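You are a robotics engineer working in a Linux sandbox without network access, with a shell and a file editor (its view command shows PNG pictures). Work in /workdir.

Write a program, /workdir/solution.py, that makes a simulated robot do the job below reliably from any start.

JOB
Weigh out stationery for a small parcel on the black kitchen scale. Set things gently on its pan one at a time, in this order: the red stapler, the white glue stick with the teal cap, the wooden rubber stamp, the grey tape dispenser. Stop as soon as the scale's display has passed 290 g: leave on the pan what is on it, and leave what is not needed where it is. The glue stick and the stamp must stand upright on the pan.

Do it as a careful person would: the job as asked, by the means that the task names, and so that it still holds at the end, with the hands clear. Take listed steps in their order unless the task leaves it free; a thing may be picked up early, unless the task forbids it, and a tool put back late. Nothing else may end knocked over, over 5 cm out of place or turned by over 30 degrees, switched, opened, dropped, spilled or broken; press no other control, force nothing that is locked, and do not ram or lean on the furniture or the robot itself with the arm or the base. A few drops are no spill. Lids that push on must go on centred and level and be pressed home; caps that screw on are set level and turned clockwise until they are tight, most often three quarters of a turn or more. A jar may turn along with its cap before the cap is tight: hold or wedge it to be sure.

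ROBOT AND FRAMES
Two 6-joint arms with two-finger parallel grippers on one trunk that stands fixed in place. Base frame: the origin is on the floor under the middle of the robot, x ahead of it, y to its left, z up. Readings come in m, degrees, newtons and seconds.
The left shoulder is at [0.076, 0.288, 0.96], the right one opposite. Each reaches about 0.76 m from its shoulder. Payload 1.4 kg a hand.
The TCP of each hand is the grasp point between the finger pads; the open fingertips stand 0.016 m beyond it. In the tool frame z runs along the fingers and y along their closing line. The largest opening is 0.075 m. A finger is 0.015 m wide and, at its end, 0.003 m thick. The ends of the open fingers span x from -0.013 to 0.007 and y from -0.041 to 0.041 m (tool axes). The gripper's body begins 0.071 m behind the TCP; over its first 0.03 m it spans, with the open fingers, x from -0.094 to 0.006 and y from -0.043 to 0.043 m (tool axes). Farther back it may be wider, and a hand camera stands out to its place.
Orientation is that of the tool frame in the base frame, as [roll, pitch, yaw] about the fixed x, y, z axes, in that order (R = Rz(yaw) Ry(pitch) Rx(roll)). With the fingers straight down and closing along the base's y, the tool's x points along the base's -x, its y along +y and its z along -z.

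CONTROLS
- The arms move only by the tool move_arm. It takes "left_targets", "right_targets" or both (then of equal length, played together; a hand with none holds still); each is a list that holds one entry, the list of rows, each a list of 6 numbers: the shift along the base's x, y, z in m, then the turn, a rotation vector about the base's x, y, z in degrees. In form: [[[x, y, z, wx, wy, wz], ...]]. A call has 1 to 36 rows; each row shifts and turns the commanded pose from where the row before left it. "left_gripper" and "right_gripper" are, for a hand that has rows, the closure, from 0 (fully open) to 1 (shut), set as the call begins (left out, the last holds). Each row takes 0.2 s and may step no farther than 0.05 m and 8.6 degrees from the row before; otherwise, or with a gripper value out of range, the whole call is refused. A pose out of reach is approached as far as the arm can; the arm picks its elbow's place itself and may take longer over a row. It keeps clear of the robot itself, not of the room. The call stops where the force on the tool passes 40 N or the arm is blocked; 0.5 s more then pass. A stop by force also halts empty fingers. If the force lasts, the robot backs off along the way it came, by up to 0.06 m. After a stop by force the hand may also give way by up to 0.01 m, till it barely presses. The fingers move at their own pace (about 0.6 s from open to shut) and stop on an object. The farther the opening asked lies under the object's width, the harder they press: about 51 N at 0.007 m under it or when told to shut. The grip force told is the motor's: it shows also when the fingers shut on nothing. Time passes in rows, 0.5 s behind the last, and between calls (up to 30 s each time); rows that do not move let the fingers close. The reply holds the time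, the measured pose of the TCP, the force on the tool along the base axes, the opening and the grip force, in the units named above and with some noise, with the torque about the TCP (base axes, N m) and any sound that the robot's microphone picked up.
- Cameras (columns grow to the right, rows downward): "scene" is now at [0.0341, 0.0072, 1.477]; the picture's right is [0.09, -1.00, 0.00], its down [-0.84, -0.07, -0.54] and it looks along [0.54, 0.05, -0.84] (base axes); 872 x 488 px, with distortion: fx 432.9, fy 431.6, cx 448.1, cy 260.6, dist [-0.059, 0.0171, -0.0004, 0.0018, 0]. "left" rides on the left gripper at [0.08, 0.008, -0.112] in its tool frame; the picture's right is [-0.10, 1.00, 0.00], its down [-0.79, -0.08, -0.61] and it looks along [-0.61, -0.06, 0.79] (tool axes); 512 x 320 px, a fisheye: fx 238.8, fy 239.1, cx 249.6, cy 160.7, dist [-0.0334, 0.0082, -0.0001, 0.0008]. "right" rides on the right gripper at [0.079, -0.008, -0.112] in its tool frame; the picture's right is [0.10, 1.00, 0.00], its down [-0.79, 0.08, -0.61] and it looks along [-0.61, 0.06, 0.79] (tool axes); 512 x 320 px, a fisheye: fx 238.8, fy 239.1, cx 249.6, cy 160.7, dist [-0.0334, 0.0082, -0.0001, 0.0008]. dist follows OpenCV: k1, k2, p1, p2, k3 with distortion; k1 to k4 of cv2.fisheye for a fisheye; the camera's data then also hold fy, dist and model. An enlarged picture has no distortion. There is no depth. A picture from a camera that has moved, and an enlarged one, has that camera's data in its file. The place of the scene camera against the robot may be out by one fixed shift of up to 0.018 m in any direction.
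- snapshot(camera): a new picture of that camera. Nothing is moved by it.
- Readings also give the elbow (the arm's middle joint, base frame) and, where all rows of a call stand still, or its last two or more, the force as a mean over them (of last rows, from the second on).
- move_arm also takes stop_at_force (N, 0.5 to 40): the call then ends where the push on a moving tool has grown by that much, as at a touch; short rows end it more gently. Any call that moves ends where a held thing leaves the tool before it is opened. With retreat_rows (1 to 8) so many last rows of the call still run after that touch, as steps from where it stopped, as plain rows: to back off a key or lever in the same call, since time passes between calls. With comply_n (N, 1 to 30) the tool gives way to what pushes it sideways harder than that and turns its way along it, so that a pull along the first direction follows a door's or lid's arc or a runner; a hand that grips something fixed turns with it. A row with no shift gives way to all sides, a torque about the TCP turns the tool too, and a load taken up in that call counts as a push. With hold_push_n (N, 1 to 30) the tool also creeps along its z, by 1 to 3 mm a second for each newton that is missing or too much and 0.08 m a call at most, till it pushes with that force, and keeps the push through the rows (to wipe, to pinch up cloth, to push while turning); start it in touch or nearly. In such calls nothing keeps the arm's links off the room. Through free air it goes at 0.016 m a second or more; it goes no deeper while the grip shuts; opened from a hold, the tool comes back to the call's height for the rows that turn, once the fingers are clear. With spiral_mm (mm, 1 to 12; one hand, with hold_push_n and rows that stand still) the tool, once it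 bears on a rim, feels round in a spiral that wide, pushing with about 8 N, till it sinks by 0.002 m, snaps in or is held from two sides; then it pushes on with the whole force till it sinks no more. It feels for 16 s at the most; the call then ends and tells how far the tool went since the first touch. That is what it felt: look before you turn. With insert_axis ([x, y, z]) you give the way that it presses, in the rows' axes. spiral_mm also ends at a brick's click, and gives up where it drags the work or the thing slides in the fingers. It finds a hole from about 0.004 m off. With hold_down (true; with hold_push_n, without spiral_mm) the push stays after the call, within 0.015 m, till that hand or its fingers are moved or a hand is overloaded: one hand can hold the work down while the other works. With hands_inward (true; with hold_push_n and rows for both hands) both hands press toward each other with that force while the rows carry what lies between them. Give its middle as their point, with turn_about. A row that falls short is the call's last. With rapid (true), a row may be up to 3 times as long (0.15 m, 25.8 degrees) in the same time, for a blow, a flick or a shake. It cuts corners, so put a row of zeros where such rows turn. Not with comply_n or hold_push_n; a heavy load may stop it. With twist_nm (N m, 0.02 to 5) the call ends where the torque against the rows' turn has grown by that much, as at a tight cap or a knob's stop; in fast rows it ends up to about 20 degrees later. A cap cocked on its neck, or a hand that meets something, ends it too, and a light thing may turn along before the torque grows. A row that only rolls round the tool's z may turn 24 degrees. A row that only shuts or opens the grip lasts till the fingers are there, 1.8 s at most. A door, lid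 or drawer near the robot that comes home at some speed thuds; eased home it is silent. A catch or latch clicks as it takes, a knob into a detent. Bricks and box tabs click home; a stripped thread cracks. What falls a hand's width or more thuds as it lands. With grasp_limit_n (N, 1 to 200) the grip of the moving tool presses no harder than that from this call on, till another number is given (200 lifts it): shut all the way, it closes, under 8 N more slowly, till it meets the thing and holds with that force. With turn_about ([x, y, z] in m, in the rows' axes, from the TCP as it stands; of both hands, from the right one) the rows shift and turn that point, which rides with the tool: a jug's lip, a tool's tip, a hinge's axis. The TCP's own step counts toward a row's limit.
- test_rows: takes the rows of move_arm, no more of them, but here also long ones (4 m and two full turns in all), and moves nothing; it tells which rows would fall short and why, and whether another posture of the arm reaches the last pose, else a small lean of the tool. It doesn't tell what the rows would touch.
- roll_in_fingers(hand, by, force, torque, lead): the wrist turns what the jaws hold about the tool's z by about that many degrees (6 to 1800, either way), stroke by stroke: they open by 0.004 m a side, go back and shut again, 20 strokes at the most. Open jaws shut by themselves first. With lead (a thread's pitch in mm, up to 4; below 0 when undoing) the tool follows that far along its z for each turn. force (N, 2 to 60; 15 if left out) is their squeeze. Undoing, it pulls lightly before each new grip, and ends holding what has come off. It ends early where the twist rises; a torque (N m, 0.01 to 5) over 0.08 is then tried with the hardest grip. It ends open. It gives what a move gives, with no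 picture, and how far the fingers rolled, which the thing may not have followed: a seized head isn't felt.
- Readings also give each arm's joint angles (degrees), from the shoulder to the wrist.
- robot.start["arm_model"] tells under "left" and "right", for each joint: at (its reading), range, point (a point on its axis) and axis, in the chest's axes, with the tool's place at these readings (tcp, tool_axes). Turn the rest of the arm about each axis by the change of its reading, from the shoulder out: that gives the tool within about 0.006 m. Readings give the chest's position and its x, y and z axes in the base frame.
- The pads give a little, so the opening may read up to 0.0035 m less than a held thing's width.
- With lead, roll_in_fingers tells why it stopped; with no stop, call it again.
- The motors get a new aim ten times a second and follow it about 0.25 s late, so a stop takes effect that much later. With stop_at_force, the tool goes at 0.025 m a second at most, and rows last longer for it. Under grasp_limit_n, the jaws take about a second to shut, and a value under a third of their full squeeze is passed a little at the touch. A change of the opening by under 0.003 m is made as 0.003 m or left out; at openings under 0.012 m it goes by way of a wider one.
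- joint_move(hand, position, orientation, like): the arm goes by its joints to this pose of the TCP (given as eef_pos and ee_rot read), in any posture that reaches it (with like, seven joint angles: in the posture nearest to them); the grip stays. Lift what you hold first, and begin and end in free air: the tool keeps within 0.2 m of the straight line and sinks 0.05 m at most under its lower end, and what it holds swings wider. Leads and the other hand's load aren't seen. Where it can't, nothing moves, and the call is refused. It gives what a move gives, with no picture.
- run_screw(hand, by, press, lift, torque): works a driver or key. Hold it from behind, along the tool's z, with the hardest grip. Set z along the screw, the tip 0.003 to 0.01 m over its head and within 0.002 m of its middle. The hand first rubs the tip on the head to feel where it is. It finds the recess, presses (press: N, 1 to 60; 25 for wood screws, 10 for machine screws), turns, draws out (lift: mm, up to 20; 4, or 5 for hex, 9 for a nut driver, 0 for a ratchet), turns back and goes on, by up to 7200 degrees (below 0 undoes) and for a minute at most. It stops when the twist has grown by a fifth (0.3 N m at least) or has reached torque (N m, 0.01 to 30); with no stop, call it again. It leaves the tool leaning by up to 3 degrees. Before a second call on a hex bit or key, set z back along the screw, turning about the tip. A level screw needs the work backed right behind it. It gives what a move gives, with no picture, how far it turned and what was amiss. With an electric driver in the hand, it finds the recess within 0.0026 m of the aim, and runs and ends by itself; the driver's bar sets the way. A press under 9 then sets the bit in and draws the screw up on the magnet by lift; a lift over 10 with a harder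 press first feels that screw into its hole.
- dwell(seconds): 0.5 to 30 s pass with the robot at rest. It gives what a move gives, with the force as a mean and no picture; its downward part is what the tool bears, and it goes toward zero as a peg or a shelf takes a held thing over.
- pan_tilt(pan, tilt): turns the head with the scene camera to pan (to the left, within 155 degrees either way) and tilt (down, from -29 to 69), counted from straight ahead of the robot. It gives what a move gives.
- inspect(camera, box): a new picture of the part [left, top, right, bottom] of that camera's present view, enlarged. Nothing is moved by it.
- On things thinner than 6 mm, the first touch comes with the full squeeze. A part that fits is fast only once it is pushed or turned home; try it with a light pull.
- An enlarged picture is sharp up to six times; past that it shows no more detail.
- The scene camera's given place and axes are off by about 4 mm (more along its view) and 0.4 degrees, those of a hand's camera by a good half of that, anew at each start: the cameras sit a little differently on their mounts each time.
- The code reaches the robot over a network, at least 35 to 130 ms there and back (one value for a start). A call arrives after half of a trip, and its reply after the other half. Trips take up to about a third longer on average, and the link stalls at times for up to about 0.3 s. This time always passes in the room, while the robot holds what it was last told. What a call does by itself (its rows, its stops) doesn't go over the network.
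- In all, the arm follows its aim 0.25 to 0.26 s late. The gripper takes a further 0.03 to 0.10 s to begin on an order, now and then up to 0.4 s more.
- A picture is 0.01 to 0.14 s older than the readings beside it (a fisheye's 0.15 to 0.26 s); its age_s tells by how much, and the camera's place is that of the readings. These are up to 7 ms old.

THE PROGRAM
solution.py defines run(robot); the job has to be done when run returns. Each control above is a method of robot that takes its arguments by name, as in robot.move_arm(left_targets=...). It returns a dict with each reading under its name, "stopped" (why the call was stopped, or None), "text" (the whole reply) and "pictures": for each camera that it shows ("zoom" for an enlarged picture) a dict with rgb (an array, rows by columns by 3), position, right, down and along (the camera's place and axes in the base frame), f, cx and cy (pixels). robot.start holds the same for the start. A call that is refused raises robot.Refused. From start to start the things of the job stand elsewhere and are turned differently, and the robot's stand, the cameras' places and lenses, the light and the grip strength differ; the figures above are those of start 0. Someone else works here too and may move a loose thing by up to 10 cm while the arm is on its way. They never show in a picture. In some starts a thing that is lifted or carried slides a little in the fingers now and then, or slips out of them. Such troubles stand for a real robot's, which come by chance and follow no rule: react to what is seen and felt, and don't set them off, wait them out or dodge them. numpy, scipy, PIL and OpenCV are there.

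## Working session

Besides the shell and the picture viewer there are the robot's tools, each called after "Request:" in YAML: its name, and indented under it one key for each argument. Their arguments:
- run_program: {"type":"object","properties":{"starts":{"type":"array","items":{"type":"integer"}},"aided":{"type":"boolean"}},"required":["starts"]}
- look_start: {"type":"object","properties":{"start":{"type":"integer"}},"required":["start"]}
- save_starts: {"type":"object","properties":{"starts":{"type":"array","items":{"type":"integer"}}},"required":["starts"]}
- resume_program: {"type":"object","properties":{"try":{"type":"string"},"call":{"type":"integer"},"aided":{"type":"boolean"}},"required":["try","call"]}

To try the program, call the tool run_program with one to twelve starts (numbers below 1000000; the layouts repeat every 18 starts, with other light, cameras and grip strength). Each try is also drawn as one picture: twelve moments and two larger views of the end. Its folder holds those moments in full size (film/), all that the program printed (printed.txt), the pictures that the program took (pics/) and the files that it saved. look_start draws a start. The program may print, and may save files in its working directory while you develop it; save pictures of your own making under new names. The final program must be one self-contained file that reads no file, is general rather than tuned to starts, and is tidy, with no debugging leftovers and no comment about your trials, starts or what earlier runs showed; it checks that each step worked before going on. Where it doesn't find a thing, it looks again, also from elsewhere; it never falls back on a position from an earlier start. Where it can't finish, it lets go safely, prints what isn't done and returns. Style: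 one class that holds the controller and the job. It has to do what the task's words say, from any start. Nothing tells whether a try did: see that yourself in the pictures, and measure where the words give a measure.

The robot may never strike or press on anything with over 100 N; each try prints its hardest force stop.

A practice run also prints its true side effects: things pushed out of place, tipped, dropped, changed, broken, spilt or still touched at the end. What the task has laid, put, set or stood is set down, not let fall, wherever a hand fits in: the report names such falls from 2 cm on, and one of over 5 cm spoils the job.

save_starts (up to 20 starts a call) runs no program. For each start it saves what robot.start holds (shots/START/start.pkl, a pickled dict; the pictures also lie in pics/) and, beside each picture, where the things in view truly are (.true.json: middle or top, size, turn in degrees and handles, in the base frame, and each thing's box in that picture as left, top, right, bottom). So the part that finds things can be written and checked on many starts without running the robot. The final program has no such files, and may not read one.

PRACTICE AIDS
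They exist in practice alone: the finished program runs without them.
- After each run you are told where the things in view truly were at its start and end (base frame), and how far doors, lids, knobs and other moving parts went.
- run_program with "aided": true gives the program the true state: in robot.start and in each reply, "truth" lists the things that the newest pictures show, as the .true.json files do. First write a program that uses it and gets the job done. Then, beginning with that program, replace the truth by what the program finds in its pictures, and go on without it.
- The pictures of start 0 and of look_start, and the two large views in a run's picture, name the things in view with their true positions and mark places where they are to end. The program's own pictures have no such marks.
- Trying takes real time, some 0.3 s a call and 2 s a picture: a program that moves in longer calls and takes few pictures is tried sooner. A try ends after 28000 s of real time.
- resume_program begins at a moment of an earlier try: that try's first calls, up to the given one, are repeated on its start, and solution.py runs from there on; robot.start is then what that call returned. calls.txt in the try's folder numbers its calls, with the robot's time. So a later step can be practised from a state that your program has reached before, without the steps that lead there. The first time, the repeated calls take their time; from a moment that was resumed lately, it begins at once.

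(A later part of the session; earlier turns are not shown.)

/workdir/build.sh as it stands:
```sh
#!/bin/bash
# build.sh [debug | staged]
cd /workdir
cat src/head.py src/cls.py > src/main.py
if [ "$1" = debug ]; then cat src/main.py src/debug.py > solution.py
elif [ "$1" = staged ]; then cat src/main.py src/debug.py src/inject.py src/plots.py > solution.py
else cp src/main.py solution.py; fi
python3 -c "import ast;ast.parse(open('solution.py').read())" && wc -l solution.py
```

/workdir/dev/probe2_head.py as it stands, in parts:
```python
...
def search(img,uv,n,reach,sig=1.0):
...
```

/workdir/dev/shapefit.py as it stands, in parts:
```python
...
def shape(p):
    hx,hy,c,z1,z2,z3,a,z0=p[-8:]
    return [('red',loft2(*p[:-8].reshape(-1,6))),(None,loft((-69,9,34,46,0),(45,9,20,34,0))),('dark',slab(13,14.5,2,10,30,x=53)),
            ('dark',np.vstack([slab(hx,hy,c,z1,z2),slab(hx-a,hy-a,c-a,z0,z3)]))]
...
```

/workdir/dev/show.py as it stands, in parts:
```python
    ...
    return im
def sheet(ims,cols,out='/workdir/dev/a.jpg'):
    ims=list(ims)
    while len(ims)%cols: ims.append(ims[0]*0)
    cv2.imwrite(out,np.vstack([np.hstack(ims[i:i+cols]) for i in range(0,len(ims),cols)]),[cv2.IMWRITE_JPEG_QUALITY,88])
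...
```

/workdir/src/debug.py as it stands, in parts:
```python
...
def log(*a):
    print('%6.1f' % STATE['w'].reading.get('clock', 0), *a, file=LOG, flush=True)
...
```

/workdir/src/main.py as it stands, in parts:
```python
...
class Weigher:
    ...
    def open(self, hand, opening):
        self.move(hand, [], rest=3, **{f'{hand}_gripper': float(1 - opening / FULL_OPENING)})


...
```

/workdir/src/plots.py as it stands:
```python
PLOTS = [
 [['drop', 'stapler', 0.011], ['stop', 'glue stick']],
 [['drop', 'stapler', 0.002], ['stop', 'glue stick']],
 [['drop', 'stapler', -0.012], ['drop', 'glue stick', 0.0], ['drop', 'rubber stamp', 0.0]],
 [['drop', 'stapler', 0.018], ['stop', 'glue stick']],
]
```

Request:
run_program:
  starts: [2165,2189,2226,2170,2176,2219]
  aided: true

```text
start 2165: the program ran to its end; ended at 166 s after 140 calls; force stops 0; side effects: none; picture: runs/029_start2165/film.png
truly, at the start (base frame, m): stapler middle [0.507, -0.261, 0.756], turned -110.0 degrees; kitchen scale pan top [0.601, -0.05, 0.758], turned -90.0 degrees; glue stick middle [0.371, 0.041, 0.788], turned -1.0 degrees; rubber stamp middle [0.36, 0.174, 0.779], turned -133.0 degrees; tape dispenser middle [0.503, -0.465, 0.776], turned 174.0 degrees; brown paper bag middle [0.38, -0.725, 0.885]; kitchen scale tare button middle [0.497, -0.105, 0.759], slid to -0.0 (shut 0.0, open 0.002); stapler arm middle [0.506, -0.262, 0.781], turned to -0.0 degrees (shut 0.0, open 9.0); kitchen scale middle [0.583, -0.05, 0.749], turned -90.0 degrees
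truly, at the end (base frame, m): stapler middle [0.602, -0.088, 0.774], turned -169.0 degrees; kitchen scale pan top [0.601, -0.05, 0.758], turned -90.0 degrees; glue stick middle [0.371, 0.041, 0.788], turned -1.0 degrees; rubber stamp middle [0.36, 0.174, 0.779], turned -133.0 degrees; tape dispenser middle [0.503, -0.465, 0.776], turned 174.0 degrees; brown paper bag middle [0.38, -0.725, 0.885]
truly, parts that move: kitchen scale tare button slides from 0 (shut) to 2 (open) mm: -0 at the start, -0 to -0 on the way, -0 at the end; stapler arm turns from 0 (shut) to 9 (open) degrees: -0 at the start, -0 to 0.2 on the way, -0 at the end; button of the front black pen slides from 0 (shut) to 6 (open) mm: -0 at the start, -0 to -0 on the way, -0 at the end; button of the side black pen slides from 0 (shut) to 6 (open) mm: -0 at the start, -0 to -0 on the way, -0 at the end
staged [['drop', 'stapler', 0.011], ['stop', 'glue stick']]
The display reads 0 g.
Starting over: staged slip.
Starting over: the stapler is not in the fingers.
The display reads 230 g.

start 2189: the program ran to its end; ended at 185 s after 133 calls; force stops 0; side effects: none; picture: runs/029_start2189/film.png
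truly, at the start (base frame, m): stapler middle [0.466, -0.284, 0.756], turned -128.0 degrees; kitchen scale pan top [0.527, -0.05, 0.758], turned -90.0 degrees; glue stick middle [0.341, 0.007, 0.788], turned 144.0 degrees; rubber stamp middle [0.355, 0.161, 0.779], turned 91.0 degrees; tape dispenser middle [0.361, -0.472, 0.776], turned 63.0 degrees; brown paper bag middle [0.33, -0.725, 0.885]; kitchen scale tare button middle [0.423, -0.105, 0.759], slid to -0.0 (shut 0.0, open 0.002); kitchen scale middle [0.509, -0.05, 0.749], turned -90.0 degrees; stapler arm middle [0.465, -0.285, 0.781], turned to -0.0 degrees (shut 0.0, open 9.0)
truly, at the end (base frame, m): stapler middle [0.529, -0.09, 0.774], turned 180.0 degrees; kitchen scale pan top [0.527, -0.05, 0.758], turned -90.0 degrees; glue stick middle [0.341, 0.007, 0.788], turned 144.0 degrees; rubber stamp middle [0.355, 0.161, 0.779], turned 91.0 degrees; tape dispenser middle [0.361, -0.472, 0.776], turned 63.0 degrees; brown paper bag middle [0.33, -0.725, 0.885]; kitchen scale tare button middle [0.423, -0.105, 0.759], slid to -0.0 (shut 0.0, open 0.002)
truly, parts that move: kitchen scale tare button slides from 0 (shut) to 2 (open) mm: -0 at the start, -0 to -0 on the way, -0 at the end; stapler arm turns from 0 (shut) to 9 (open) degrees: -0 at the start, -0 to 9 on the way, -0 at the end; button of the front black pen slides from 0 (shut) to 6 (open) mm: -0 at the start, -0 to -0 on the way, -0 at the end; button of the side black pen slides from 0 (shut) to 6 (open) mm: -0 at the start, -0 to -0 on the way, -0 at the end; button of the rear black pen slides from 0 (shut) to 6 (open) mm: -0 at the start, -0 to -0 on the way, -0 at the end
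staged [['drop', 'stapler', 0.002], ['stop', 'glue stick']]
The display reads 0 g.
Starting over: staged slip.
The display reads 230 g.

start 2226: the program ran to its end; ended at 232 s after 173 calls; force stops 0; side effects: none; picture: runs/029_start2226/film.png
truly, at the start (base frame, m): stapler middle [0.394, -0.258, 0.756], turned 155.0 degrees; kitchen scale pan top [0.464, -0.05, 0.758], turned -90.0 degrees; glue stick middle [0.314, 0.076, 0.788], turned 173.0 degrees; rubber stamp middle [0.349, 0.259, 0.779], turned 137.0 degrees; tape dispenser middle [0.417, -0.427, 0.776], turned 43.0 degrees; kitchen scale middle [0.446, -0.05, 0.749], turned -90.0 degrees; brown paper bag middle [0.38, -0.725, 0.885]; kitchen scale tare button middle [0.36, -0.105, 0.759], slid to -0.0 (shut 0.0, open 0.002); stapler arm middle [0.393, -0.257, 0.781], turned to -0.0 degrees (shut 0.0, open 9.0)
truly, at the end (base frame, m): stapler middle [0.465, -0.091, 0.774], turned 180.0 degrees; kitchen scale pan top [0.464, -0.05, 0.758], turned -90.0 degrees; glue stick middle [0.314, 0.076, 0.788], turned 173.0 degrees; rubber stamp middle [0.349, 0.259, 0.779], turned 137.0 degrees; tape dispenser middle [0.417, -0.427, 0.776], turned 43.0 degrees; brown paper bag middle [0.38, -0.725, 0.885]; kitchen scale tare button middle [0.36, -0.105, 0.759], slid to -0.0 (shut 0.0, open 0.002)
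truly, parts that move: kitchen scale tare button slides from 0 (shut) to 2 (open) mm: -0 at the start, -0 to -0 on the way, -0 at the end; stapler arm turns from 0 (shut) to 9 (open) degrees: -0 at the start, -0 to 9 on the way, -0 at the end; button of the front black pen slides from 0 (shut) to 6 (open) mm: -0 at the start, -0 to -0 on the way, -0 at the end; button of the side black pen slides from 0 (shut) to 6 (open) mm: -0 at the start, -0 to -0 on the way, -0 at the end; button of the rear black pen slides from 0 (shut) to 6 (open) mm: -0 at the start, -0 to -0 on the way, -0 at the end
staged [['drop', 'stapler', 0.018], ['stop', 'glue stick']]
The display reads 0 g.
Starting over: staged slip.
Starting over: the stapler is not in the fingers.
The display reads 230 g.

start 2170: the program ran to its end; ended at 143 s after 107 calls; force stops 0; side effects: none; picture: runs/029_start2170/film.png
truly, at the start (base frame, m): stapler middle [0.44, -0.281, 0.756], turned 82.0 degrees; kitchen scale pan top [0.519, -0.05, 0.758], turned -90.0 degrees; glue stick middle [0.304, 0.059, 0.788], turned 124.0 degrees; rubber stamp middle [0.271, 0.272, 0.779], turned 72.0 degrees; tape dispenser middle [0.449, -0.479, 0.776], turned 135.0 degrees; brown paper bag middle [0.33, -0.725, 0.885]; kitchen scale tare button middle [0.415, -0.105, 0.759], slid to -0.0 (shut 0.0, open 0.002); kitchen scale middle [0.501, -0.05, 0.749], turned -90.0 degrees; stapler arm middle [0.44, -0.28, 0.781], turned to -0.0 degrees (shut 0.0, open 9.0)
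truly, at the end (base frame, m): stapler middle [0.517, -0.09, 0.774], turned 0.0 degrees; kitchen scale pan top [0.519, -0.05, 0.758], turned -90.0 degrees; glue stick middle [0.304, 0.059, 0.788], turned 124.0 degrees; rubber stamp middle [0.271, 0.272, 0.779], turned 72.0 degrees; tape dispenser middle [0.449, -0.479, 0.776], turned 135.0 degrees; brown paper bag middle [0.33, -0.725, 0.885]; kitchen scale tare button middle [0.415, -0.105, 0.759], slid to -0.0 (shut 0.0, open 0.002)
truly, parts that move: kitchen scale tare button slides from 0 (shut) to 2 (open) mm: -0 at the start, -0 to -0 on the way, -0 at the end; stapler arm turns from 0 (shut) to 9 (open) degrees: -0 at the start, -0 to 0.3 on the way, -0 at the end; button of the front black pen slides from 0 (shut) to 6 (open) mm: -0 at the start, -0 to -0 on the way, -0 at the end; button of the side black pen slides from 0 (shut) to 6 (open) mm: -0 at the start, -0 to -0 on the way, -0 at the end; button of the rear black pen slides from 0 (shut) to 6 (open) mm: -0 at the start, -0 to -0 on the way, -0 at the end
staged [['drop', 'stapler', 0.011], ['stop', 'glue stick']]
The display reads 0 g.
Starting over: staged slip.
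The display reads 230 g.

start 2176: the program ran to its end; ended at 200 s after 154 calls; force stops 0; side effects: none; picture: runs/029_start2176/film.png
truly, at the start (base frame, m): stapler middle [0.569, -0.251, 0.756], turned 169.0 degrees; kitchen scale pan top [0.635, -0.05, 0.758], turned -90.0 degrees; glue stick middle [0.405, 0.097, 0.788], turned 71.0 degrees; rubber stamp middle [0.394, 0.277, 0.779], turned -179.0 degrees; tape dispenser middle [0.589, -0.44, 0.776], turned 5.0 degrees; brown paper bag middle [0.43, -0.725, 0.885]; kitchen scale tare button middle [0.531, -0.105, 0.759], slid to -0.0 (shut 0.0, open 0.002); kitchen scale middle [0.617, -0.05, 0.749], turned -90.0 degrees; stapler arm middle [0.568, -0.251, 0.781], turned to -0.0 degrees (shut 0.0, open 9.0)
truly, at the end (base frame, m): stapler middle [0.637, -0.089, 0.774], turned -170.0 degrees; kitchen scale pan top [0.635, -0.05, 0.758], turned -90.0 degrees; glue stick middle [0.405, 0.097, 0.788], turned 71.0 degrees; rubber stamp middle [0.394, 0.277, 0.779], turned -179.0 degrees; tape dispenser middle [0.589, -0.44, 0.776], turned 5.0 degrees; brown paper bag middle [0.43, -0.725, 0.885]
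truly, parts that move: kitchen scale tare button slides from 0 (shut) to 2 (open) mm: -0 at the start, -0 to -0 on the way, -0 at the end; stapler arm turns from 0 (shut) to 9 (open) degrees: -0 at the start, -0 to 9 on the way, -0 at the end; button of the front black pen slides from 0 (shut) to 6 (open) mm: -0 at the start, -0 to -0 on the way, -0 at the end; button of the side black pen slides from 0 (shut) to 6 (open) mm: -0 at the start, -0 to -0 on the way, -0 at the end
staged [['drop', 'stapler', 0.011], ['stop', 'glue stick']]
The display reads 0 g.
Starting over: staged slip.
The display reads 230 g.

start 2219: the program ran to its end; ended at 180 s after 140 calls; force stops 0; side effects: none; picture: runs/029_start2219/film.png
truly, at the start (base frame, m): stapler middle [0.507, -0.261, 0.756], turned -110.0 degrees; kitchen scale pan top [0.601, -0.05, 0.758], turned -90.0 degrees; glue stick middle [0.371, 0.041, 0.788], turned -1.0 degrees; rubber stamp middle [0.36, 0.174, 0.779], turned -133.0 degrees; tape dispenser middle [0.503, -0.465, 0.776], turned 174.0 degrees; brown paper bag middle [0.38, -0.725, 0.885]; kitchen scale tare button middle [0.497, -0.105, 0.759], slid to -0.0 (shut 0.0, open 0.002); kitchen scale middle [0.583, -0.05, 0.749], turned -90.0 degrees; stapler arm middle [0.506, -0.262, 0.781], turned to -0.0 degrees (shut 0.0, open 9.0)
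truly, at the end (base frame, m): stapler middle [0.602, -0.09, 0.774], turned -170.0 degrees; kitchen scale pan top [0.601, -0.05, 0.758], turned -90.0 degrees; glue stick middle [0.371, 0.041, 0.788], turned -1.0 degrees; rubber stamp middle [0.36, 0.174, 0.779], turned -133.0 degrees; tape dispenser middle [0.503, -0.465, 0.776], turned 174.0 degrees; brown paper bag middle [0.38, -0.725, 0.885]
truly, parts that move: kitchen scale tare button slides from 0 (shut) to 2 (open) mm: -0 at the start, -0 to -0 on the way, -0 at the end; stapler arm turns from 0 (shut) to 9 (open) degrees: -0 at the start, -0 to -0 on the way, -0 at the end; button of the front black pen slides from 0 (shut) to 6 (open) mm: -0 at the start, -0 to -0 on the way, -0 at the end; button of the side black pen slides from 0 (shut) to 6 (open) mm: -0 at the start, -0 to -0 on the way, -0 at the end
staged [['drop', 'stapler', 0.018], ['stop', 'glue stick']]
The display reads 0 g.
Starting over: staged slip.
Starting over: the stapler is not in the fingers.
The display reads 230 g.
```

```bash
cd /workdir && cat > /tmp/mv.py <<'EOF'
import glob,re,collections
import numpy as np
n=0
for f in sorted(glob.glob('runs/0[0-9]*/log.txt')):
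    L=open(f).read().split('\n'); first={}; taken=set(); n+=1
    for i,l in enumerate(L):
        g=re.search(r'recognise #\d+ (.*?) at .* m(\S+) v(\S+) s\d+ \((\S+) (\S+) ',l)
        if g and float(g.group(2))>0.7 and float(g.group(3))>0.6:
            p=np.array([float(g.group(4)),float(g.group(5))]); k=g.group(1)
            if k not in first: first[k]=p
            elif k not in taken and np.linalg.norm(p-first[k])>0.012: print(f,l[:150],first[k]); first[k]=p
        if ' TAKE ' in l: cur=l.split('TAKE ')[1]
        if l.endswith('DELIVER'): taken.add(cur)
print(n)
EOF
python3 /tmp/mv.py | tail -20; for s in 2165 2219; do echo == $s; grep -v "fit #\|sight\|display\|test_rows\|MAKE_SURE" runs/029_start$s/log.txt | sed -n '/staged slip/,$p' | grep -A14 DELIVER | cut -c1-150 | head -17; done
```

```text
runs/028_start2165/log.txt  144.3    recognise #132 scale at [615.   5. 761.] m0.95 v0.84 s153 (0.605 0.004 0.752 yaw 5 lean 0.3) [ 0.591 -0.048]
runs/028_start2165/log.txt  165.2    recognise #155 scale at [535. -25. 761.] m0.83 v0.73 s75 (0.510 -0.001 0.752 yaw -48 lean 0.9) [0.605 0.004]
runs/028_start2165/log.txt  169.1    recognise #163 glue stick at [390.  55. 794.] m0.91 v1.00 s102 (0.367 0.049 0.752 yaw 93 lean 0.6) [0.378 0.043]
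96
== 2165
 107.8 DELIVER
 108.9    move right 1 [ 573. -159.  805.] miss [-7.1 -1.9 -14.2 | -0.6 2.0 -0.3] w 35.4 f 53 F [0.5, -0.2, -4.4]
 110.1    move right 1 [ 576. -159.  813.] miss [-4.3 -2.0 -6.9 | -0.5 1.1 -0.4] w 35.4 f 54 F [-2.1, 0.2, -4.0]
 111.2    move right 1 [ 580. -158.  818.] miss [0.2 -0.9 -2.1 | -0.5 0.4 -0.2] w 35.4 f 54 F [-1.0, 0.3, -5.3]
 112.1    move right 1 [ 580. -158.  820.] miss [0.0 -1.5 0.4 | -0.0 0.1 -0.3] w 35.4 f 54 F [5.4, -0.2, -3.7]
 112.1   carry (0.580 -0.144 0.782 yaw -153 lean 19.5) vs truth [ 5.6 -2.2] yaw 1 tilt 18 -> scale (0.018 -0.040 0.018 yaw -170 lean 0.0) 8 top 38
 113.7    move right 1 [ 579. -158.  830.] miss [-1.3 0.7 -3.0 | -0.0 0.4 0.1] w 35.4 f 54 F [3.8, -0.2, -5.7]
 114.7    move right 1 [ 580. -159.  832.] miss [0.2 -0.4 -0.4 | -0.0 0.1 -0.1] w 35.4 f 54 F [-0.7, 0.4, -4.8]
 114.7   carry (0.574 -0.146 0.794 yaw -154 lean 19.2) vs truth [-1.3 -3.2] yaw 0 tilt 18 -> scale (0.018 -0.040 0.018 yaw -170 lean 0.0) 8 top 38
 114.7    STOPPED stopped in row 12 (right hand): the held thing left the tool; the commanded pose is now the measured one
 118.3 RELEASE right
 119.9    move right 0 [ 606. -105.  854.] miss [0.0 -0.4 -0.2 | -0.0 0.1 -0.1] w 74.8 f 0 F [0.8, 0.8, 0.0]
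 119.9    move right 8 [ 606. -105.  854.] miss [0.0 -0.4 -0.2 | -0.0 0.1 -0.1] w 74.8 f 0 F [0.8, 0.8, 0.0]
 119.9 !! deliver the stapler is not in the fingers
 121.2    move right 1 [ 605. -105.  926.] miss [-1.1 0.1 -4.9 | -0.2 0.4 0.0] w 74.8 f 0 F [-2.1, -1.2, -2.3]
--
 139.8 DELIVER
== 2219
 125.4 DELIVER
 126.5    move right 1 [ 551. -169.  801.] miss [-7.6 -1.4 -14.6 | -0.3 2.0 -0.0] w 35.3 f 54 F [0.2, 0.1, -4.0]
 127.7    move right 1 [ 555. -169.  810.] miss [-3.3 -0.9 -5.9 | -0.3 1.4 0.1] w 35.3 f 54 F [-0.4, -0.8, -6.0]
 128.7    move right 1 [ 557. -168.  814.] miss [-0.9 -0.4 -1.7 | -0.3 0.3 -0.1] w 35.3 f 54 F [4.8, 0.1, -3.7]
 129.7    move right 1 [ 557. -169.  814.] miss [-0.8 -0.6 -1.8 | -0.3 0.3 -0.1] w 35.3 f 54 F [2.4, 0.3, -4.5]
 129.7   find tape dispenser LOST
 129.7   carry (0.553 -0.157 0.774 yaw -150 lean 14.9) vs truth [-0.1 -2.2] yaw 0 tilt 16 -> scale (0.018 -0.040 0.018 yaw -170 lean 0.0) 9 top 38
 131.3    move right 1 [ 551. -169.  826.] miss [-0.4 -0.9 -0.9 | 0.1 -0.3 -0.1] w 35.3 f 54 F [-0.4, -0.3, -4.4]
 131.3   find tape dispenser LOST
 131.3   carry (0.553 -0.158 0.787 yaw -150 lean 15.0) vs truth [ 0.1 -3.3] yaw -0 tilt 16 -> scale (0.018 -0.040 0.018 yaw -170 lean 0.0) 9 top 38
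 131.3    STOPPED stopped in row 5 (right hand): the held thing left the tool; the commanded pose is now the measured one
 133.0 RELEASE right
 134.8    move right 0 [ 566. -152.  842.] miss [0.1 -0.5 -0.1 | 0.0 0.0 0.0] w 75.0 f 0 F [0.2, 0.6, 0.9]
 134.8    move right 9 [ 566. -152.  842.] miss [0.1 -0.5 -0.1 | 0.0 0.0 0.0] w 75.0 f 0 F [0.2, 0.6, 0.9]
 134.8 !! deliver the stapler is not in the fingers
--
 154.6 DELIVER
```

```bash
cd /workdir && ./build.sh && awk 'length>120{print FILENAME": "FNR}' solution.py; python3 - <<'EOF'
import ast,re,collections
src=open('solution.py').read(); t=ast.parse(src)
names=collections.Counter(re.findall(r'[A-Za-z_]\w*',src))
defs=[n.name for n in ast.walk(t) if isinstance(n,(ast.FunctionDef,ast.ClassDef))]+[x.id for n in t.body if isinstance(n,ast.Assign) for tg in n.targets for x in ast.walk(tg) if isinstance(x,ast.Name)]
print('unused',[d for d in defs if names[d]<2])
print([l for l in src.split('\n') if re.search(r'truth|debug|pickle|open\(\S*[\'"]|TODO|start \d|trial',l)])
print([s%18 for s in (410013,420022,430031,440040,450049,460058,470067,480076,490085,500094,510103,520112)])
print([s%18 for s in range(600003,600003+12*1009,1009)])
EOF
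cp solution.py dev/final_candidate_2.py
```

```text
1369 solution.py
unused ['__init__']
[]
[9, 10, 11, 12, 13, 14, 15, 16, 17, 0, 1, 2]
[9, 10, 11, 12, 13, 14, 15, 16, 17, 0, 1, 2]
```

Request:
run_program:
  starts: [410013,420022,430031,440040,450049,460058,470067,480076,490085,500094,510103,520112]

```text
start 410013: the program ran to its end; ended at 191 s after 152 calls; force stops 0; side effects: none; picture: runs/030_start410013/film.png
truly, at the start (base frame, m): stapler middle [0.451, -0.352, 0.756], turned 132.0 degrees; kitchen scale pan top [0.478, -0.177, 0.758], turned -90.0 degrees; glue stick middle [0.363, -0.026, 0.788], turned 78.0 degrees; rubber stamp middle [0.338, 0.048, 0.779], turned -33.0 degrees; tape dispenser middle [0.47, -0.542, 0.776], turned -159.0 degrees; brown paper bag middle [0.33, -0.775, 0.885]; stapler arm middle [0.45, -0.351, 0.781], turned to -0.0 degrees (shut 0.0, open 9.0); kitchen scale tare button middle [0.374, -0.232, 0.759], slid to -0.0 (shut 0.0, open 0.002); kitchen scale middle [0.46, -0.177, 0.749], turned -90.0 degrees
truly, at the end (base frame, m): stapler middle [0.479, -0.216, 0.774], turned -179.0 degrees; kitchen scale pan top [0.478, -0.177, 0.758], turned -90.0 degrees; glue stick middle [0.517, -0.149, 0.806], turned 77.0 degrees; rubber stamp middle [0.448, -0.137, 0.797], turned -30.0 degrees; tape dispenser middle [0.47, -0.542, 0.776], turned -159.0 degrees; kitchen scale tare button middle [0.374, -0.232, 0.759], slid to -0.0 (shut 0.0, open 0.002); stapler arm middle [0.478, -0.216, 0.799], turned to -0.0 degrees (shut 0.0, open 9.0); brown paper bag middle [0.33, -0.775, 0.885]; kitchen scale middle [0.46, -0.177, 0.749], turned -90.0 degrees
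truly, parts that move: stapler arm turns from 0 (shut) to 9 (open) degrees: -0 at the start, -0 to 0.3 on the way, -0 at the end; kitchen scale tare button slides from 0 (shut) to 2 (open) mm: -0 at the start, -0 to -0 on the way, -0 at the end; button of the front black pen slides from 0 (shut) to 6 (open) mm: -0 at the start, -0 to -0 on the way, -0 at the end; button of the side black pen slides from 0 (shut) to 6 (open) mm: -0 at the start, -0 to -0 on the way, -0 at the end
The display reads 0 g.
The display reads 230 g.
The display reads 270 g.
The display reads 315 g.

start 420022: the program ran to its end; ended at 203 s after 174 calls; force stops 0; side effects: none; picture: runs/030_start420022/film.png
truly, at the start (base frame, m): stapler middle [0.44, -0.281, 0.756], turned 82.0 degrees; kitchen scale pan top [0.519, -0.05, 0.758], turned -90.0 degrees; glue stick middle [0.304, 0.059, 0.788], turned 124.0 degrees; rubber stamp middle [0.271, 0.272, 0.779], turned 72.0 degrees; tape dispenser middle [0.449, -0.479, 0.776], turned 135.0 degrees; brown paper bag middle [0.33, -0.725, 0.885]; kitchen scale middle [0.501, -0.05, 0.749], turned -90.0 degrees; kitchen scale tare button middle [0.415, -0.105, 0.759], slid to -0.0 (shut 0.0, open 0.002); stapler arm middle [0.44, -0.28, 0.781], turned to -0.0 degrees (shut 0.0, open 9.0); note sheet middle [0.678, 0.337, 0.74], its own corners [[0.63, 0.413, 0.74], [0.59, 0.322, 0.74], [0.727, 0.26, 0.74], [0.767, 0.352, 0.74]], 100% lying open
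truly, at the end (base frame, m): stapler middle [0.515, -0.089, 0.774], turned 0.0 degrees; kitchen scale pan top [0.519, -0.05, 0.758], turned -90.0 degrees; glue stick middle [0.557, -0.019, 0.806], turned 124.0 degrees; rubber stamp middle [0.491, -0.012, 0.797], turned -10.0 degrees; tape dispenser middle [0.449, -0.479, 0.776], turned 135.0 degrees; brown paper bag middle [0.33, -0.725, 0.885]; kitchen scale tare button middle [0.415, -0.105, 0.759], slid to -0.0 (shut 0.0, open 0.002)
truly, parts that move: kitchen scale tare button slides from 0 (shut) to 2 (open) mm: -0 at the start, -0 to -0 on the way, -0 at the end; stapler arm turns from 0 (shut) to 9 (open) degrees: -0 at the start, -0 to 0.2 on the way, -0 at the end; button of the front black pen slides from 0 (shut) to 6 (open) mm: -0 at the start, -0 to -0 on the way, -0 at the end; button of the side black pen slides from 0 (shut) to 6 (open) mm: -0 at the start, -0 to -0 on the way, -0 at the end; button of the rear black pen slides from 0 (shut) to 6 (open) mm: -0 at the start, -0 to -0 on the way, -0 at the end
The display reads 0 g.
The display reads 230 g.
The display reads 270 g.
The display reads 315 g.

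start 430031: the program ran to its end; ended at 195 s after 179 calls; force stops 0; side effects: none; picture: runs/030_start430031/film.png
truly, at the start (base frame, m): stapler middle [0.466, -0.284, 0.756], turned -128.0 degrees; kitchen scale pan top [0.527, -0.05, 0.758], turned -90.0 degrees; glue stick middle [0.341, 0.007, 0.788], turned 144.0 degrees; rubber stamp middle [0.355, 0.161, 0.779], turned 91.0 degrees; tape dispenser middle [0.361, -0.472, 0.776], turned 63.0 degrees; brown paper bag middle [0.33, -0.725, 0.885]; kitchen scale tare button middle [0.423, -0.105, 0.759], slid to -0.0 (shut 0.0, open 0.002); kitchen scale middle [0.509, -0.05, 0.749], turned -90.0 degrees; stapler arm middle [0.465, -0.285, 0.781], turned to -0.0 degrees (shut 0.0, open 9.0)
truly, at the end (base frame, m): stapler middle [0.528, -0.09, 0.774], turned 180.0 degrees; kitchen scale pan top [0.527, -0.05, 0.758], turned -90.0 degrees; glue stick middle [0.566, -0.021, 0.806], turned 152.0 degrees; rubber stamp middle [0.497, -0.01, 0.797], turned 170.0 degrees; tape dispenser middle [0.361, -0.472, 0.776], turned 63.0 degrees; brown paper bag middle [0.33, -0.725, 0.885]; kitchen scale tare button middle [0.423, -0.105, 0.759], slid to -0.0 (shut 0.0, open 0.002)
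truly, parts that move: kitchen scale tare button slides from 0 (shut) to 2 (open) mm: -0 at the start, -0 to -0 on the way, -0 at the end; stapler arm turns from 0 (shut) to 9 (open) degrees: -0 at the start, -0 to 0.7 on the way, -0 at the end; button of the front black pen slides from 0 (shut) to 6 (open) mm: -0 at the start, -0 to -0 on the way, -0 at the end; button of the side black pen slides from 0 (shut) to 6 (open) mm: -0 at the start, -0 to -0 on the way, -0 at the end; button of the rear black pen slides from 0 (shut) to 6 (open) mm: -0 at the start, -0 to -0 on the way, -0 at the end
The display reads 0 g.
The display reads 230 g.
The display reads 270 g.
The display reads 315 g.

start 440040: the program ran to its end; ended at 197 s after 163 calls; force stops 0; side effects: none; picture: runs/030_start440040/film.png
truly, at the start (base frame, m): stapler middle [0.394, -0.258, 0.756], turned 155.0 degrees; kitchen scale pan top [0.464, -0.05, 0.758], turned -90.0 degrees; glue stick middle [0.314, 0.076, 0.788], turned 173.0 degrees; rubber stamp middle [0.349, 0.259, 0.779], turned 137.0 degrees; tape dispenser middle [0.417, -0.427, 0.776], turned 43.0 degrees; kitchen scale middle [0.446, -0.05, 0.749], turned -90.0 degrees; brown paper bag middle [0.38, -0.725, 0.885]; kitchen scale tare button middle [0.36, -0.105, 0.759], slid to -0.0 (shut 0.0, open 0.002); stapler arm middle [0.393, -0.257, 0.781], turned to -0.0 degrees (shut 0.0, open 9.0)
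truly, at the end (base frame, m): stapler middle [0.465, -0.091, 0.774], turned -180.0 degrees; kitchen scale pan top [0.464, -0.05, 0.758], turned -90.0 degrees; glue stick middle [0.503, -0.018, 0.806], turned 171.0 degrees; rubber stamp middle [0.435, -0.011, 0.797], turned -180.0 degrees; tape dispenser middle [0.417, -0.427, 0.776], turned 43.0 degrees; kitchen scale tare button middle [0.36, -0.105, 0.759], slid to -0.0 (shut 0.0, open 0.002); brown paper bag middle [0.38, -0.725, 0.885]; stapler arm middle [0.463, -0.091, 0.799], turned to -0.0 degrees (shut 0.0, open 9.0)
truly, parts that move: kitchen scale tare button slides from 0 (shut) to 2 (open) mm: -0 at the start, -0 to -0 on the way, -0 at the end; stapler arm turns from 0 (shut) to 9 (open) degrees: -0 at the start, -0 to 0.1 on the way, -0 at the end; button of the side black pen slides from 0 (shut) to 6 (open) mm: -0 at the start, -0 to -0 on the way, -0 at the end; button of the front black pen slides from 0 (shut) to 6 (open) mm: -0 at the start, -0 to -0 on the way, -0 at the end
The display reads 0 g.
The display reads 230 g.
The display reads 270 g.
The display reads 315 g.

start 450049: the program ran to its end; ended at 196 s after 173 calls; force stops 0; side effects: none; picture: runs/030_start450049/film.png
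truly, at the start (base frame, m): stapler middle [0.517, -0.226, 0.756], turned -12.0 degrees; kitchen scale pan top [0.548, -0.05, 0.758], turned -90.0 degrees; glue stick middle [0.426, 0.076, 0.788], turned 72.0 degrees; rubber stamp middle [0.412, 0.227, 0.779], turned -52.0 degrees; tape dispenser middle [0.516, -0.417, 0.776], turned 58.0 degrees; kitchen scale middle [0.53, -0.05, 0.749], turned -90.0 degrees; kitchen scale tare button middle [0.444, -0.105, 0.759], slid to -0.0 (shut 0.0, open 0.002); brown paper bag middle [0.43, -0.725, 0.885]; stapler arm middle [0.518, -0.226, 0.781], turned to -0.0 degrees (shut 0.0, open 9.0)
truly, at the end (base frame, m): stapler middle [0.545, -0.089, 0.774], turned 0.0 degrees; kitchen scale pan top [0.548, -0.05, 0.758], turned -90.0 degrees; glue stick middle [0.587, -0.018, 0.806], turned 68.0 degrees; rubber stamp middle [0.521, -0.011, 0.797], turned 0.0 degrees; tape dispenser middle [0.516, -0.417, 0.776], turned 58.0 degrees; brown paper bag middle [0.43, -0.725, 0.885]
truly, parts that move: kitchen scale tare button slides from 0 (shut) to 2 (open) mm: -0 at the start, -0 to -0 on the way, -0 at the end; stapler arm turns from 0 (shut) to 9 (open) degrees: -0 at the start, -0 to 0.3 on the way, -0 at the end; button of the front black pen slides from 0 (shut) to 6 (open) mm: -0 at the start, -0 to -0 on the way, -0 at the end; button of the rear black pen slides from 0 (shut) to 6 (open) mm: -0 at the start, -0 to -0 on the way, -0 at the end
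The display reads 0 g.
The display reads 230 g.
The display reads 270 g.
The display reads 315 g.

start 460058: the program ran to its end; ended at 190 s after 168 calls; force stops 0; side effects: none; picture: runs/030_start460058/film.png
truly, at the start (base frame, m): stapler middle [0.56, -0.205, 0.756], turned -117.0 degrees; kitchen scale pan top [0.531, 0.0, 0.758], turned -90.0 degrees; glue stick middle [0.428, 0.118, 0.788], turned -144.0 degrees; rubber stamp middle [0.433, 0.241, 0.779], turned -171.0 degrees; tape dispenser middle [0.575, -0.389, 0.776], turned 4.0 degrees; brown paper bag middle [0.43, -0.675, 0.885]; kitchen scale tare button middle [0.427, -0.055, 0.759], slid to -0.0 (shut 0.0, open 0.002); kitchen scale middle [0.513, 0.0, 0.749], turned -90.0 degrees; stapler arm middle [0.559, -0.206, 0.781], turned to -0.0 degrees (shut 0.0, open 9.0)
truly, at the end (base frame, m): stapler middle [0.536, -0.038, 0.774], turned -170.0 degrees; kitchen scale pan top [0.531, 0.0, 0.758], turned -90.0 degrees; glue stick middle [0.561, 0.029, 0.806], turned -151.0 degrees; rubber stamp middle [0.501, 0.04, 0.797], turned -140.0 degrees; tape dispenser middle [0.575, -0.389, 0.776], turned 4.0 degrees; brown paper bag middle [0.43, -0.675, 0.885]
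truly, parts that move: kitchen scale tare button slides from 0 (shut) to 2 (open) mm: -0 at the start, -0 to -0 on the way, -0 at the end; stapler arm turns from 0 (shut) to 9 (open) degrees: -0 at the start, -0 to 0.1 on the way, -0 at the end; button of the front black pen slides from 0 (shut) to 6 (open) mm: -0 at the start, -0 to -0 on the way, -0 at the end; button of the side black pen slides from 0 (shut) to 6 (open) mm: -0 at the start, -0 to -0 on the way, -0 at the end
The display reads 0 g.
The display reads 230 g.
The display reads 270 g.
The display reads 315 g.

start 470067: the program ran to its end; ended at 190 s after 165 calls; force stops 0; side effects: none; picture: runs/030_start470067/film.png
truly, at the start (base frame, m): stapler middle [0.436, -0.264, 0.756], turned -110.0 degrees; kitchen scale pan top [0.468, -0.05, 0.758], turned -90.0 degrees; glue stick middle [0.383, 0.107, 0.788], turned -144.0 degrees; rubber stamp middle [0.349, 0.24, 0.779], turned -44.0 degrees; tape dispenser middle [0.474, -0.47, 0.776], turned -98.0 degrees; brown paper bag middle [0.38, -0.725, 0.885]; kitchen scale middle [0.45, -0.05, 0.749], turned -90.0 degrees; kitchen scale tare button middle [0.364, -0.105, 0.759], slid to -0.0 (shut 0.0, open 0.002); stapler arm middle [0.435, -0.265, 0.781], turned to -0.0 degrees (shut 0.0, open 9.0)
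truly, at the end (base frame, m): stapler middle [0.471, -0.09, 0.774], turned -180.0 degrees; kitchen scale pan top [0.468, -0.05, 0.758], turned -90.0 degrees; glue stick middle [0.507, -0.019, 0.806], turned -124.0 degrees; rubber stamp middle [0.439, -0.012, 0.797], turned 0.0 degrees; tape dispenser middle [0.474, -0.47, 0.776], turned -98.0 degrees; kitchen scale tare button middle [0.364, -0.105, 0.759], slid to -0.0 (shut 0.0, open 0.002); brown paper bag middle [0.38, -0.725, 0.885]; stapler arm middle [0.469, -0.09, 0.799], turned to -0.0 degrees (shut 0.0, open 9.0)
truly, parts that move: kitchen scale tare button slides from 0 (shut) to 2 (open) mm: -0 at the start, -0 to -0 on the way, -0 at the end; stapler arm turns from 0 (shut) to 9 (open) degrees: -0 at the start, -0 to 0.2 on the way, -0 at the end; button of the front black pen slides from 0 (shut) to 6 (open) mm: -0 at the start, -0 to -0 on the way, -0 at the end; button of the side black pen slides from 0 (shut) to 6 (open) mm: -0 at the start, -0 to -0 on the way, -0 at the end; button of the rear black pen slides from 0 (shut) to 6 (open) mm: -0 at the start, -0 to -0 on the way, -0 at the end
The display reads 0 g.
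The display reads 230 g.
The display reads 270 g.
The display reads 315 g.

start 480076: the program ran to its end; ended at 209 s after 191 calls; force stops 0; side effects: none; picture: runs/030_start480076/film.png
truly, at the start (base frame, m): stapler middle [0.569, -0.251, 0.756], turned 169.0 degrees; kitchen scale pan top [0.635, -0.05, 0.758], turned -90.0 degrees; glue stick middle [0.405, 0.097, 0.788], turned 71.0 degrees; rubber stamp middle [0.394, 0.277, 0.779], turned -179.0 degrees; tape dispenser middle [0.589, -0.44, 0.776], turned 5.0 degrees; brown paper bag middle [0.43, -0.725, 0.885]; kitchen scale tare button middle [0.531, -0.105, 0.759], slid to -0.0 (shut 0.0, open 0.002); stapler arm middle [0.568, -0.251, 0.781], turned to -0.0 degrees (shut 0.0, open 9.0); kitchen scale middle [0.617, -0.05, 0.749], turned -90.0 degrees
truly, at the end (base frame, m): stapler middle [0.639, -0.098, 0.774], turned -180.0 degrees; kitchen scale pan top [0.635, -0.05, 0.758], turned -90.0 degrees; glue stick middle [0.664, -0.023, 0.806], turned 71.0 degrees; rubber stamp middle [0.606, -0.011, 0.797], turned -139.0 degrees; tape dispenser middle [0.589, -0.44, 0.776], turned 5.0 degrees; brown paper bag middle [0.43, -0.725, 0.885]
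truly, parts that move: kitchen scale tare button slides from 0 (shut) to 2 (open) mm: -0 at the start, -0 to -0 on the way, -0 at the end; stapler arm turns from 0 (shut) to 9 (open) degrees: -0 at the start, -0 to 0.6 on the way, -0 at the end; button of the front black pen slides from 0 (shut) to 6 (open) mm: -0 at the start, -0 to -0 on the way, -0 at the end; button of the side black pen slides from 0 (shut) to 6 (open) mm: -0 at the start, -0 to -0 on the way, -0 at the end
The display reads 0 g.
The display reads 230 g.
The display reads 270 g.
The display reads 315 g.

start 490085: the program ran to its end; ended at 196 s after 154 calls; force stops 0; side effects: none; picture: runs/030_start490085/film.png
truly, at the start (base frame, m): stapler middle [0.431, -0.27, 0.756], turned -18.0 degrees; kitchen scale pan top [0.487, -0.1, 0.758], turned -90.0 degrees; glue stick middle [0.301, -0.059, 0.788], turned 94.0 degrees; rubber stamp middle [0.327, 0.055, 0.779], turned 67.0 degrees; tape dispenser middle [0.536, -0.489, 0.776], turned -138.0 degrees; stapler arm middle [0.432, -0.27, 0.781], turned to -0.0 degrees (shut 0.0, open 9.0); kitchen scale tare button middle [0.383, -0.155, 0.759], slid to -0.0 (shut 0.0, open 0.002); kitchen scale middle [0.469, -0.1, 0.749], turned -90.0 degrees
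truly, at the end (base frame, m): stapler middle [0.486, -0.14, 0.774], turned 0.0 degrees; kitchen scale pan top [0.487, -0.1, 0.758], turned -90.0 degrees; glue stick middle [0.527, -0.07, 0.806], turned 95.0 degrees; rubber stamp middle [0.458, -0.062, 0.797], turned 160.0 degrees; tape dispenser middle [0.536, -0.489, 0.776], turned -138.0 degrees; kitchen scale tare button middle [0.383, -0.155, 0.759], slid to -0.0 (shut 0.0, open 0.002); stapler arm middle [0.487, -0.14, 0.799], turned to -0.0 degrees (shut 0.0, open 9.0); brown paper bag middle [0.38, -0.775, 0.885]
truly, parts that move: stapler arm turns from 0 (shut) to 9 (open) degrees: -0 at the start, -0 to -0 on the way, -0 at the end; kitchen scale tare button slides from 0 (shut) to 2 (open) mm: -0 at the start, -0 to -0 on the way, -0 at the end; button of the front black pen slides from 0 (shut) to 6 (open) mm: -0 at the start, -0 to -0 on the way, -0 at the end
The display reads 0 g.
The display reads 230 g.
The display reads 270 g.
The display reads 315 g.

start 500094: the program ran to its end; ended at 188 s after 172 calls; force stops 0; side effects: none; picture: runs/030_start500094/film.png
truly, at the start (base frame, m): stapler middle [0.566, -0.288, 0.756], turned 133.0 degrees; kitchen scale pan top [0.615, -0.05, 0.758], turned -90.0 degrees; glue stick middle [0.38, 0.021, 0.788], turned -139.0 degrees; rubber stamp middle [0.517, 0.152, 0.779], turned 133.0 degrees; tape dispenser middle [0.602, -0.423, 0.776], turned -161.0 degrees; brown paper bag middle [0.43, -0.725, 0.885]; kitchen scale tare button middle [0.511, -0.105, 0.759], slid to -0.0 (shut 0.0, open 0.002); kitchen scale middle [0.597, -0.05, 0.749], turned -90.0 degrees; stapler arm middle [0.565, -0.287, 0.781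], turned to -0.0 degrees (shut 0.0, open 9.0)
truly, at the end (base frame, m): stapler middle [0.617, -0.1, 0.774], turned -180.0 degrees; kitchen scale pan top [0.615, -0.05, 0.758], turned -90.0 degrees; glue stick middle [0.637, -0.019, 0.806], turned -91.0 degrees; rubber stamp middle [0.577, -0.02, 0.797], turned 120.0 degrees; tape dispenser middle [0.602, -0.423, 0.776], turned -161.0 degrees; brown paper bag middle [0.43, -0.725, 0.885]
truly, parts that move: kitchen scale tare button slides from 0 (shut) to 2 (open) mm: -0 at the start, -0 to -0 on the way, -0 at the end; stapler arm turns from 0 (shut) to 9 (open) degrees: -0 at the start, -0 to 0.2 on the way, -0 at the end; button of the front black pen slides from 0 (shut) to 6 (open) mm: -0 at the start, -0 to -0 on the way, -0 at the end
The display reads 0 g.
The display reads 230 g.
The display reads 270 g.
The display reads 315 g.

start 510103: the program ran to its end; ended at 204 s after 187 calls; force stops 0; side effects: none; picture: runs/030_start510103/film.png
truly, at the start (base frame, m): stapler middle [0.494, -0.314, 0.756], turned 156.0 degrees; kitchen scale pan top [0.578, -0.142, 0.758], turned -90.0 degrees; glue stick middle [0.414, -0.073, 0.788], turned 101.0 degrees; rubber stamp middle [0.376, 0.014, 0.779], turned -141.0 degrees; tape dispenser middle [0.427, -0.428, 0.776], turned 165.0 degrees; brown paper bag middle [0.43, -0.725, 0.885]; kitchen scale tare button middle [0.474, -0.197, 0.759], slid to -0.0 (shut 0.0, open 0.002); kitchen scale middle [0.56, -0.142, 0.749], turned -90.0 degrees; stapler arm middle [0.493, -0.314, 0.781], turned to -0.0 degrees (shut 0.0, open 9.0)
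truly, at the end (base frame, m): stapler middle [0.581, -0.18, 0.774], turned -180.0 degrees; kitchen scale pan top [0.578, -0.142, 0.758], turned -90.0 degrees; glue stick middle [0.616, -0.113, 0.806], turned 113.0 degrees; rubber stamp middle [0.55, -0.102, 0.797], turned -170.0 degrees; tape dispenser middle [0.427, -0.428, 0.776], turned 165.0 degrees; kitchen scale tare button middle [0.474, -0.197, 0.759], slid to -0.0 (shut 0.0, open 0.002); brown paper bag middle [0.43, -0.725, 0.885]
truly, parts that move: kitchen scale tare button slides from 0 (shut) to 2 (open) mm: -0 at the start, -0 to -0 on the way, -0 at the end; stapler arm turns from 0 (shut) to 9 (open) degrees: -0 at the start, -0 to 0.3 on the way, -0 at the end; button of the front black pen slides from 0 (shut) to 6 (open) mm: -0 at the start, -0 to -0 on the way, -0 at the end; button of the side black pen slides from 0 (shut) to 6 (open) mm: -0 at the start, -0 to -0 on the way, -0 at the end
The display reads 0 g.
The display reads 230 g.
The display reads 270 g.
The display reads 315 g.

start 520112: the program ran to its end; ended at 197 s after 175 calls; force stops 0; side effects: none; picture: runs/030_start520112/film.png
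truly, at the start (base frame, m): stapler middle [0.474, -0.243, 0.756], turned -96.0 degrees; kitchen scale pan top [0.536, -0.05, 0.758], turned -90.0 degrees; glue stick middle [0.338, 0.12, 0.788], turned -159.0 degrees; rubber stamp middle [0.378, 0.198, 0.779], turned 26.0 degrees; tape dispenser middle [0.442, -0.401, 0.776], turned -31.0 degrees; stapler arm middle [0.474, -0.244, 0.781], turned to -0.0 degrees (shut 0.0, open 9.0); kitchen scale tare button middle [0.432, -0.105, 0.759], slid to -0.0 (shut 0.0, open 0.002); kitchen scale middle [0.518, -0.05, 0.749], turned -90.0 degrees; note sheet middle [0.678, 0.337, 0.74], its own corners [[0.63, 0.413, 0.74], [0.59, 0.322, 0.74], [0.727, 0.26, 0.74], [0.767, 0.352, 0.74]], 100% lying open; green highlighter cap middle [0.711, -0.345, 0.847], turned -163.0 degrees; button of the front black pen middle [0.702, -0.379, 0.867], slid to -0.0 (shut 0.0, open 0.006); black pen middle [0.719, -0.354, 0.803], turned 170.0 degrees; teal marker cap middle [0.747, -0.328, 0.857], turned -164.0 degrees
truly, at the end (base frame, m): stapler middle [0.537, -0.09, 0.774], turned 180.0 degrees; kitchen scale pan top [0.536, -0.05, 0.758], turned -90.0 degrees; glue stick middle [0.575, -0.018, 0.806], turned -133.0 degrees; rubber stamp middle [0.507, -0.012, 0.797], turned 40.0 degrees; tape dispenser middle [0.442, -0.401, 0.776], turned -31.0 degrees; brown paper bag middle [0.33, -0.725, 0.885]; kitchen scale tare button middle [0.432, -0.105, 0.759], slid to -0.0 (shut 0.0, open 0.002)
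truly, parts that move: stapler arm turns from 0 (shut) to 9 (open) degrees: -0 at the start, -0 to -0 on the way, -0 at the end; kitchen scale tare button slides from 0 (shut) to 2 (open) mm: -0 at the start, -0 to -0 on the way, -0 at the end; button of the front black pen slides from 0 (shut) to 6 (open) mm: -0 at the start, -0 to -0 on the way, -0 at the end; button of the rear black pen slides from 0 (shut) to 6 (open) mm: -0 at the start, -0 to -0 on the way, -0 at the end; button of the side black pen slides from 0 (shut) to 6 (open) mm: -0 at the start, -0 to -0 on the way, -0 at the end
The display reads 0 g.
The display reads 230 g.
The display reads 270 g.
The display reads 315 g.
```

```bash
cd /workdir && ls runs/030_start410013/film | head -20; cat > dev/ends.py <<'EOF'
import cv2,glob,sys,numpy as np
ims=[]
for d in sorted(glob.glob(f'runs/{sys.argv[1]}_*')):
    f=sorted(x for x in glob.glob(d+'/film/*') if x.endswith(('.png','.jpg')) and 'end' not in x.split('/')[-1])[-1]
    im=cv2.imread(f); h,w=im.shape[:2]; im=cv2.resize(im[int(.28*h):int(.85*h),int(.36*w):int(.9*w)],(400,237),interpolation=cv2.INTER_CUBIC)
    cv2.putText(im,d.split('start')[1],(3,14),0,0.5,(0,0,0),3); cv2.putText(im,d.split('start')[1],(3,14),0,0.5,(255,255,255),1); ims.append(im)
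while len(ims)%4: ims.append(ims[0]*0)
cv2.imwrite('dev/a.jpg',np.vstack([np.hstack(ims[i:i+4]) for i in range(0,len(ims),4)]),[cv2.IMWRITE_JPEG_QUALITY,90]); print(f)
EOF
python3 dev/ends.py 030; python3 -c "print([s%18 for s in (611013,621022,631031,641040,651049,661058)])"
```

```text
00_0s.png
01_9s.png
02_27s.png
03_44s.png
04_58s.png
05_77s.png
06_97s.png
07_110s.png
08_127s.png
09_143s.png
10_173s.png
11_191s.png
runs/030_start520112/film/11_197s.png
[3, 4, 5, 6, 7, 8]
```

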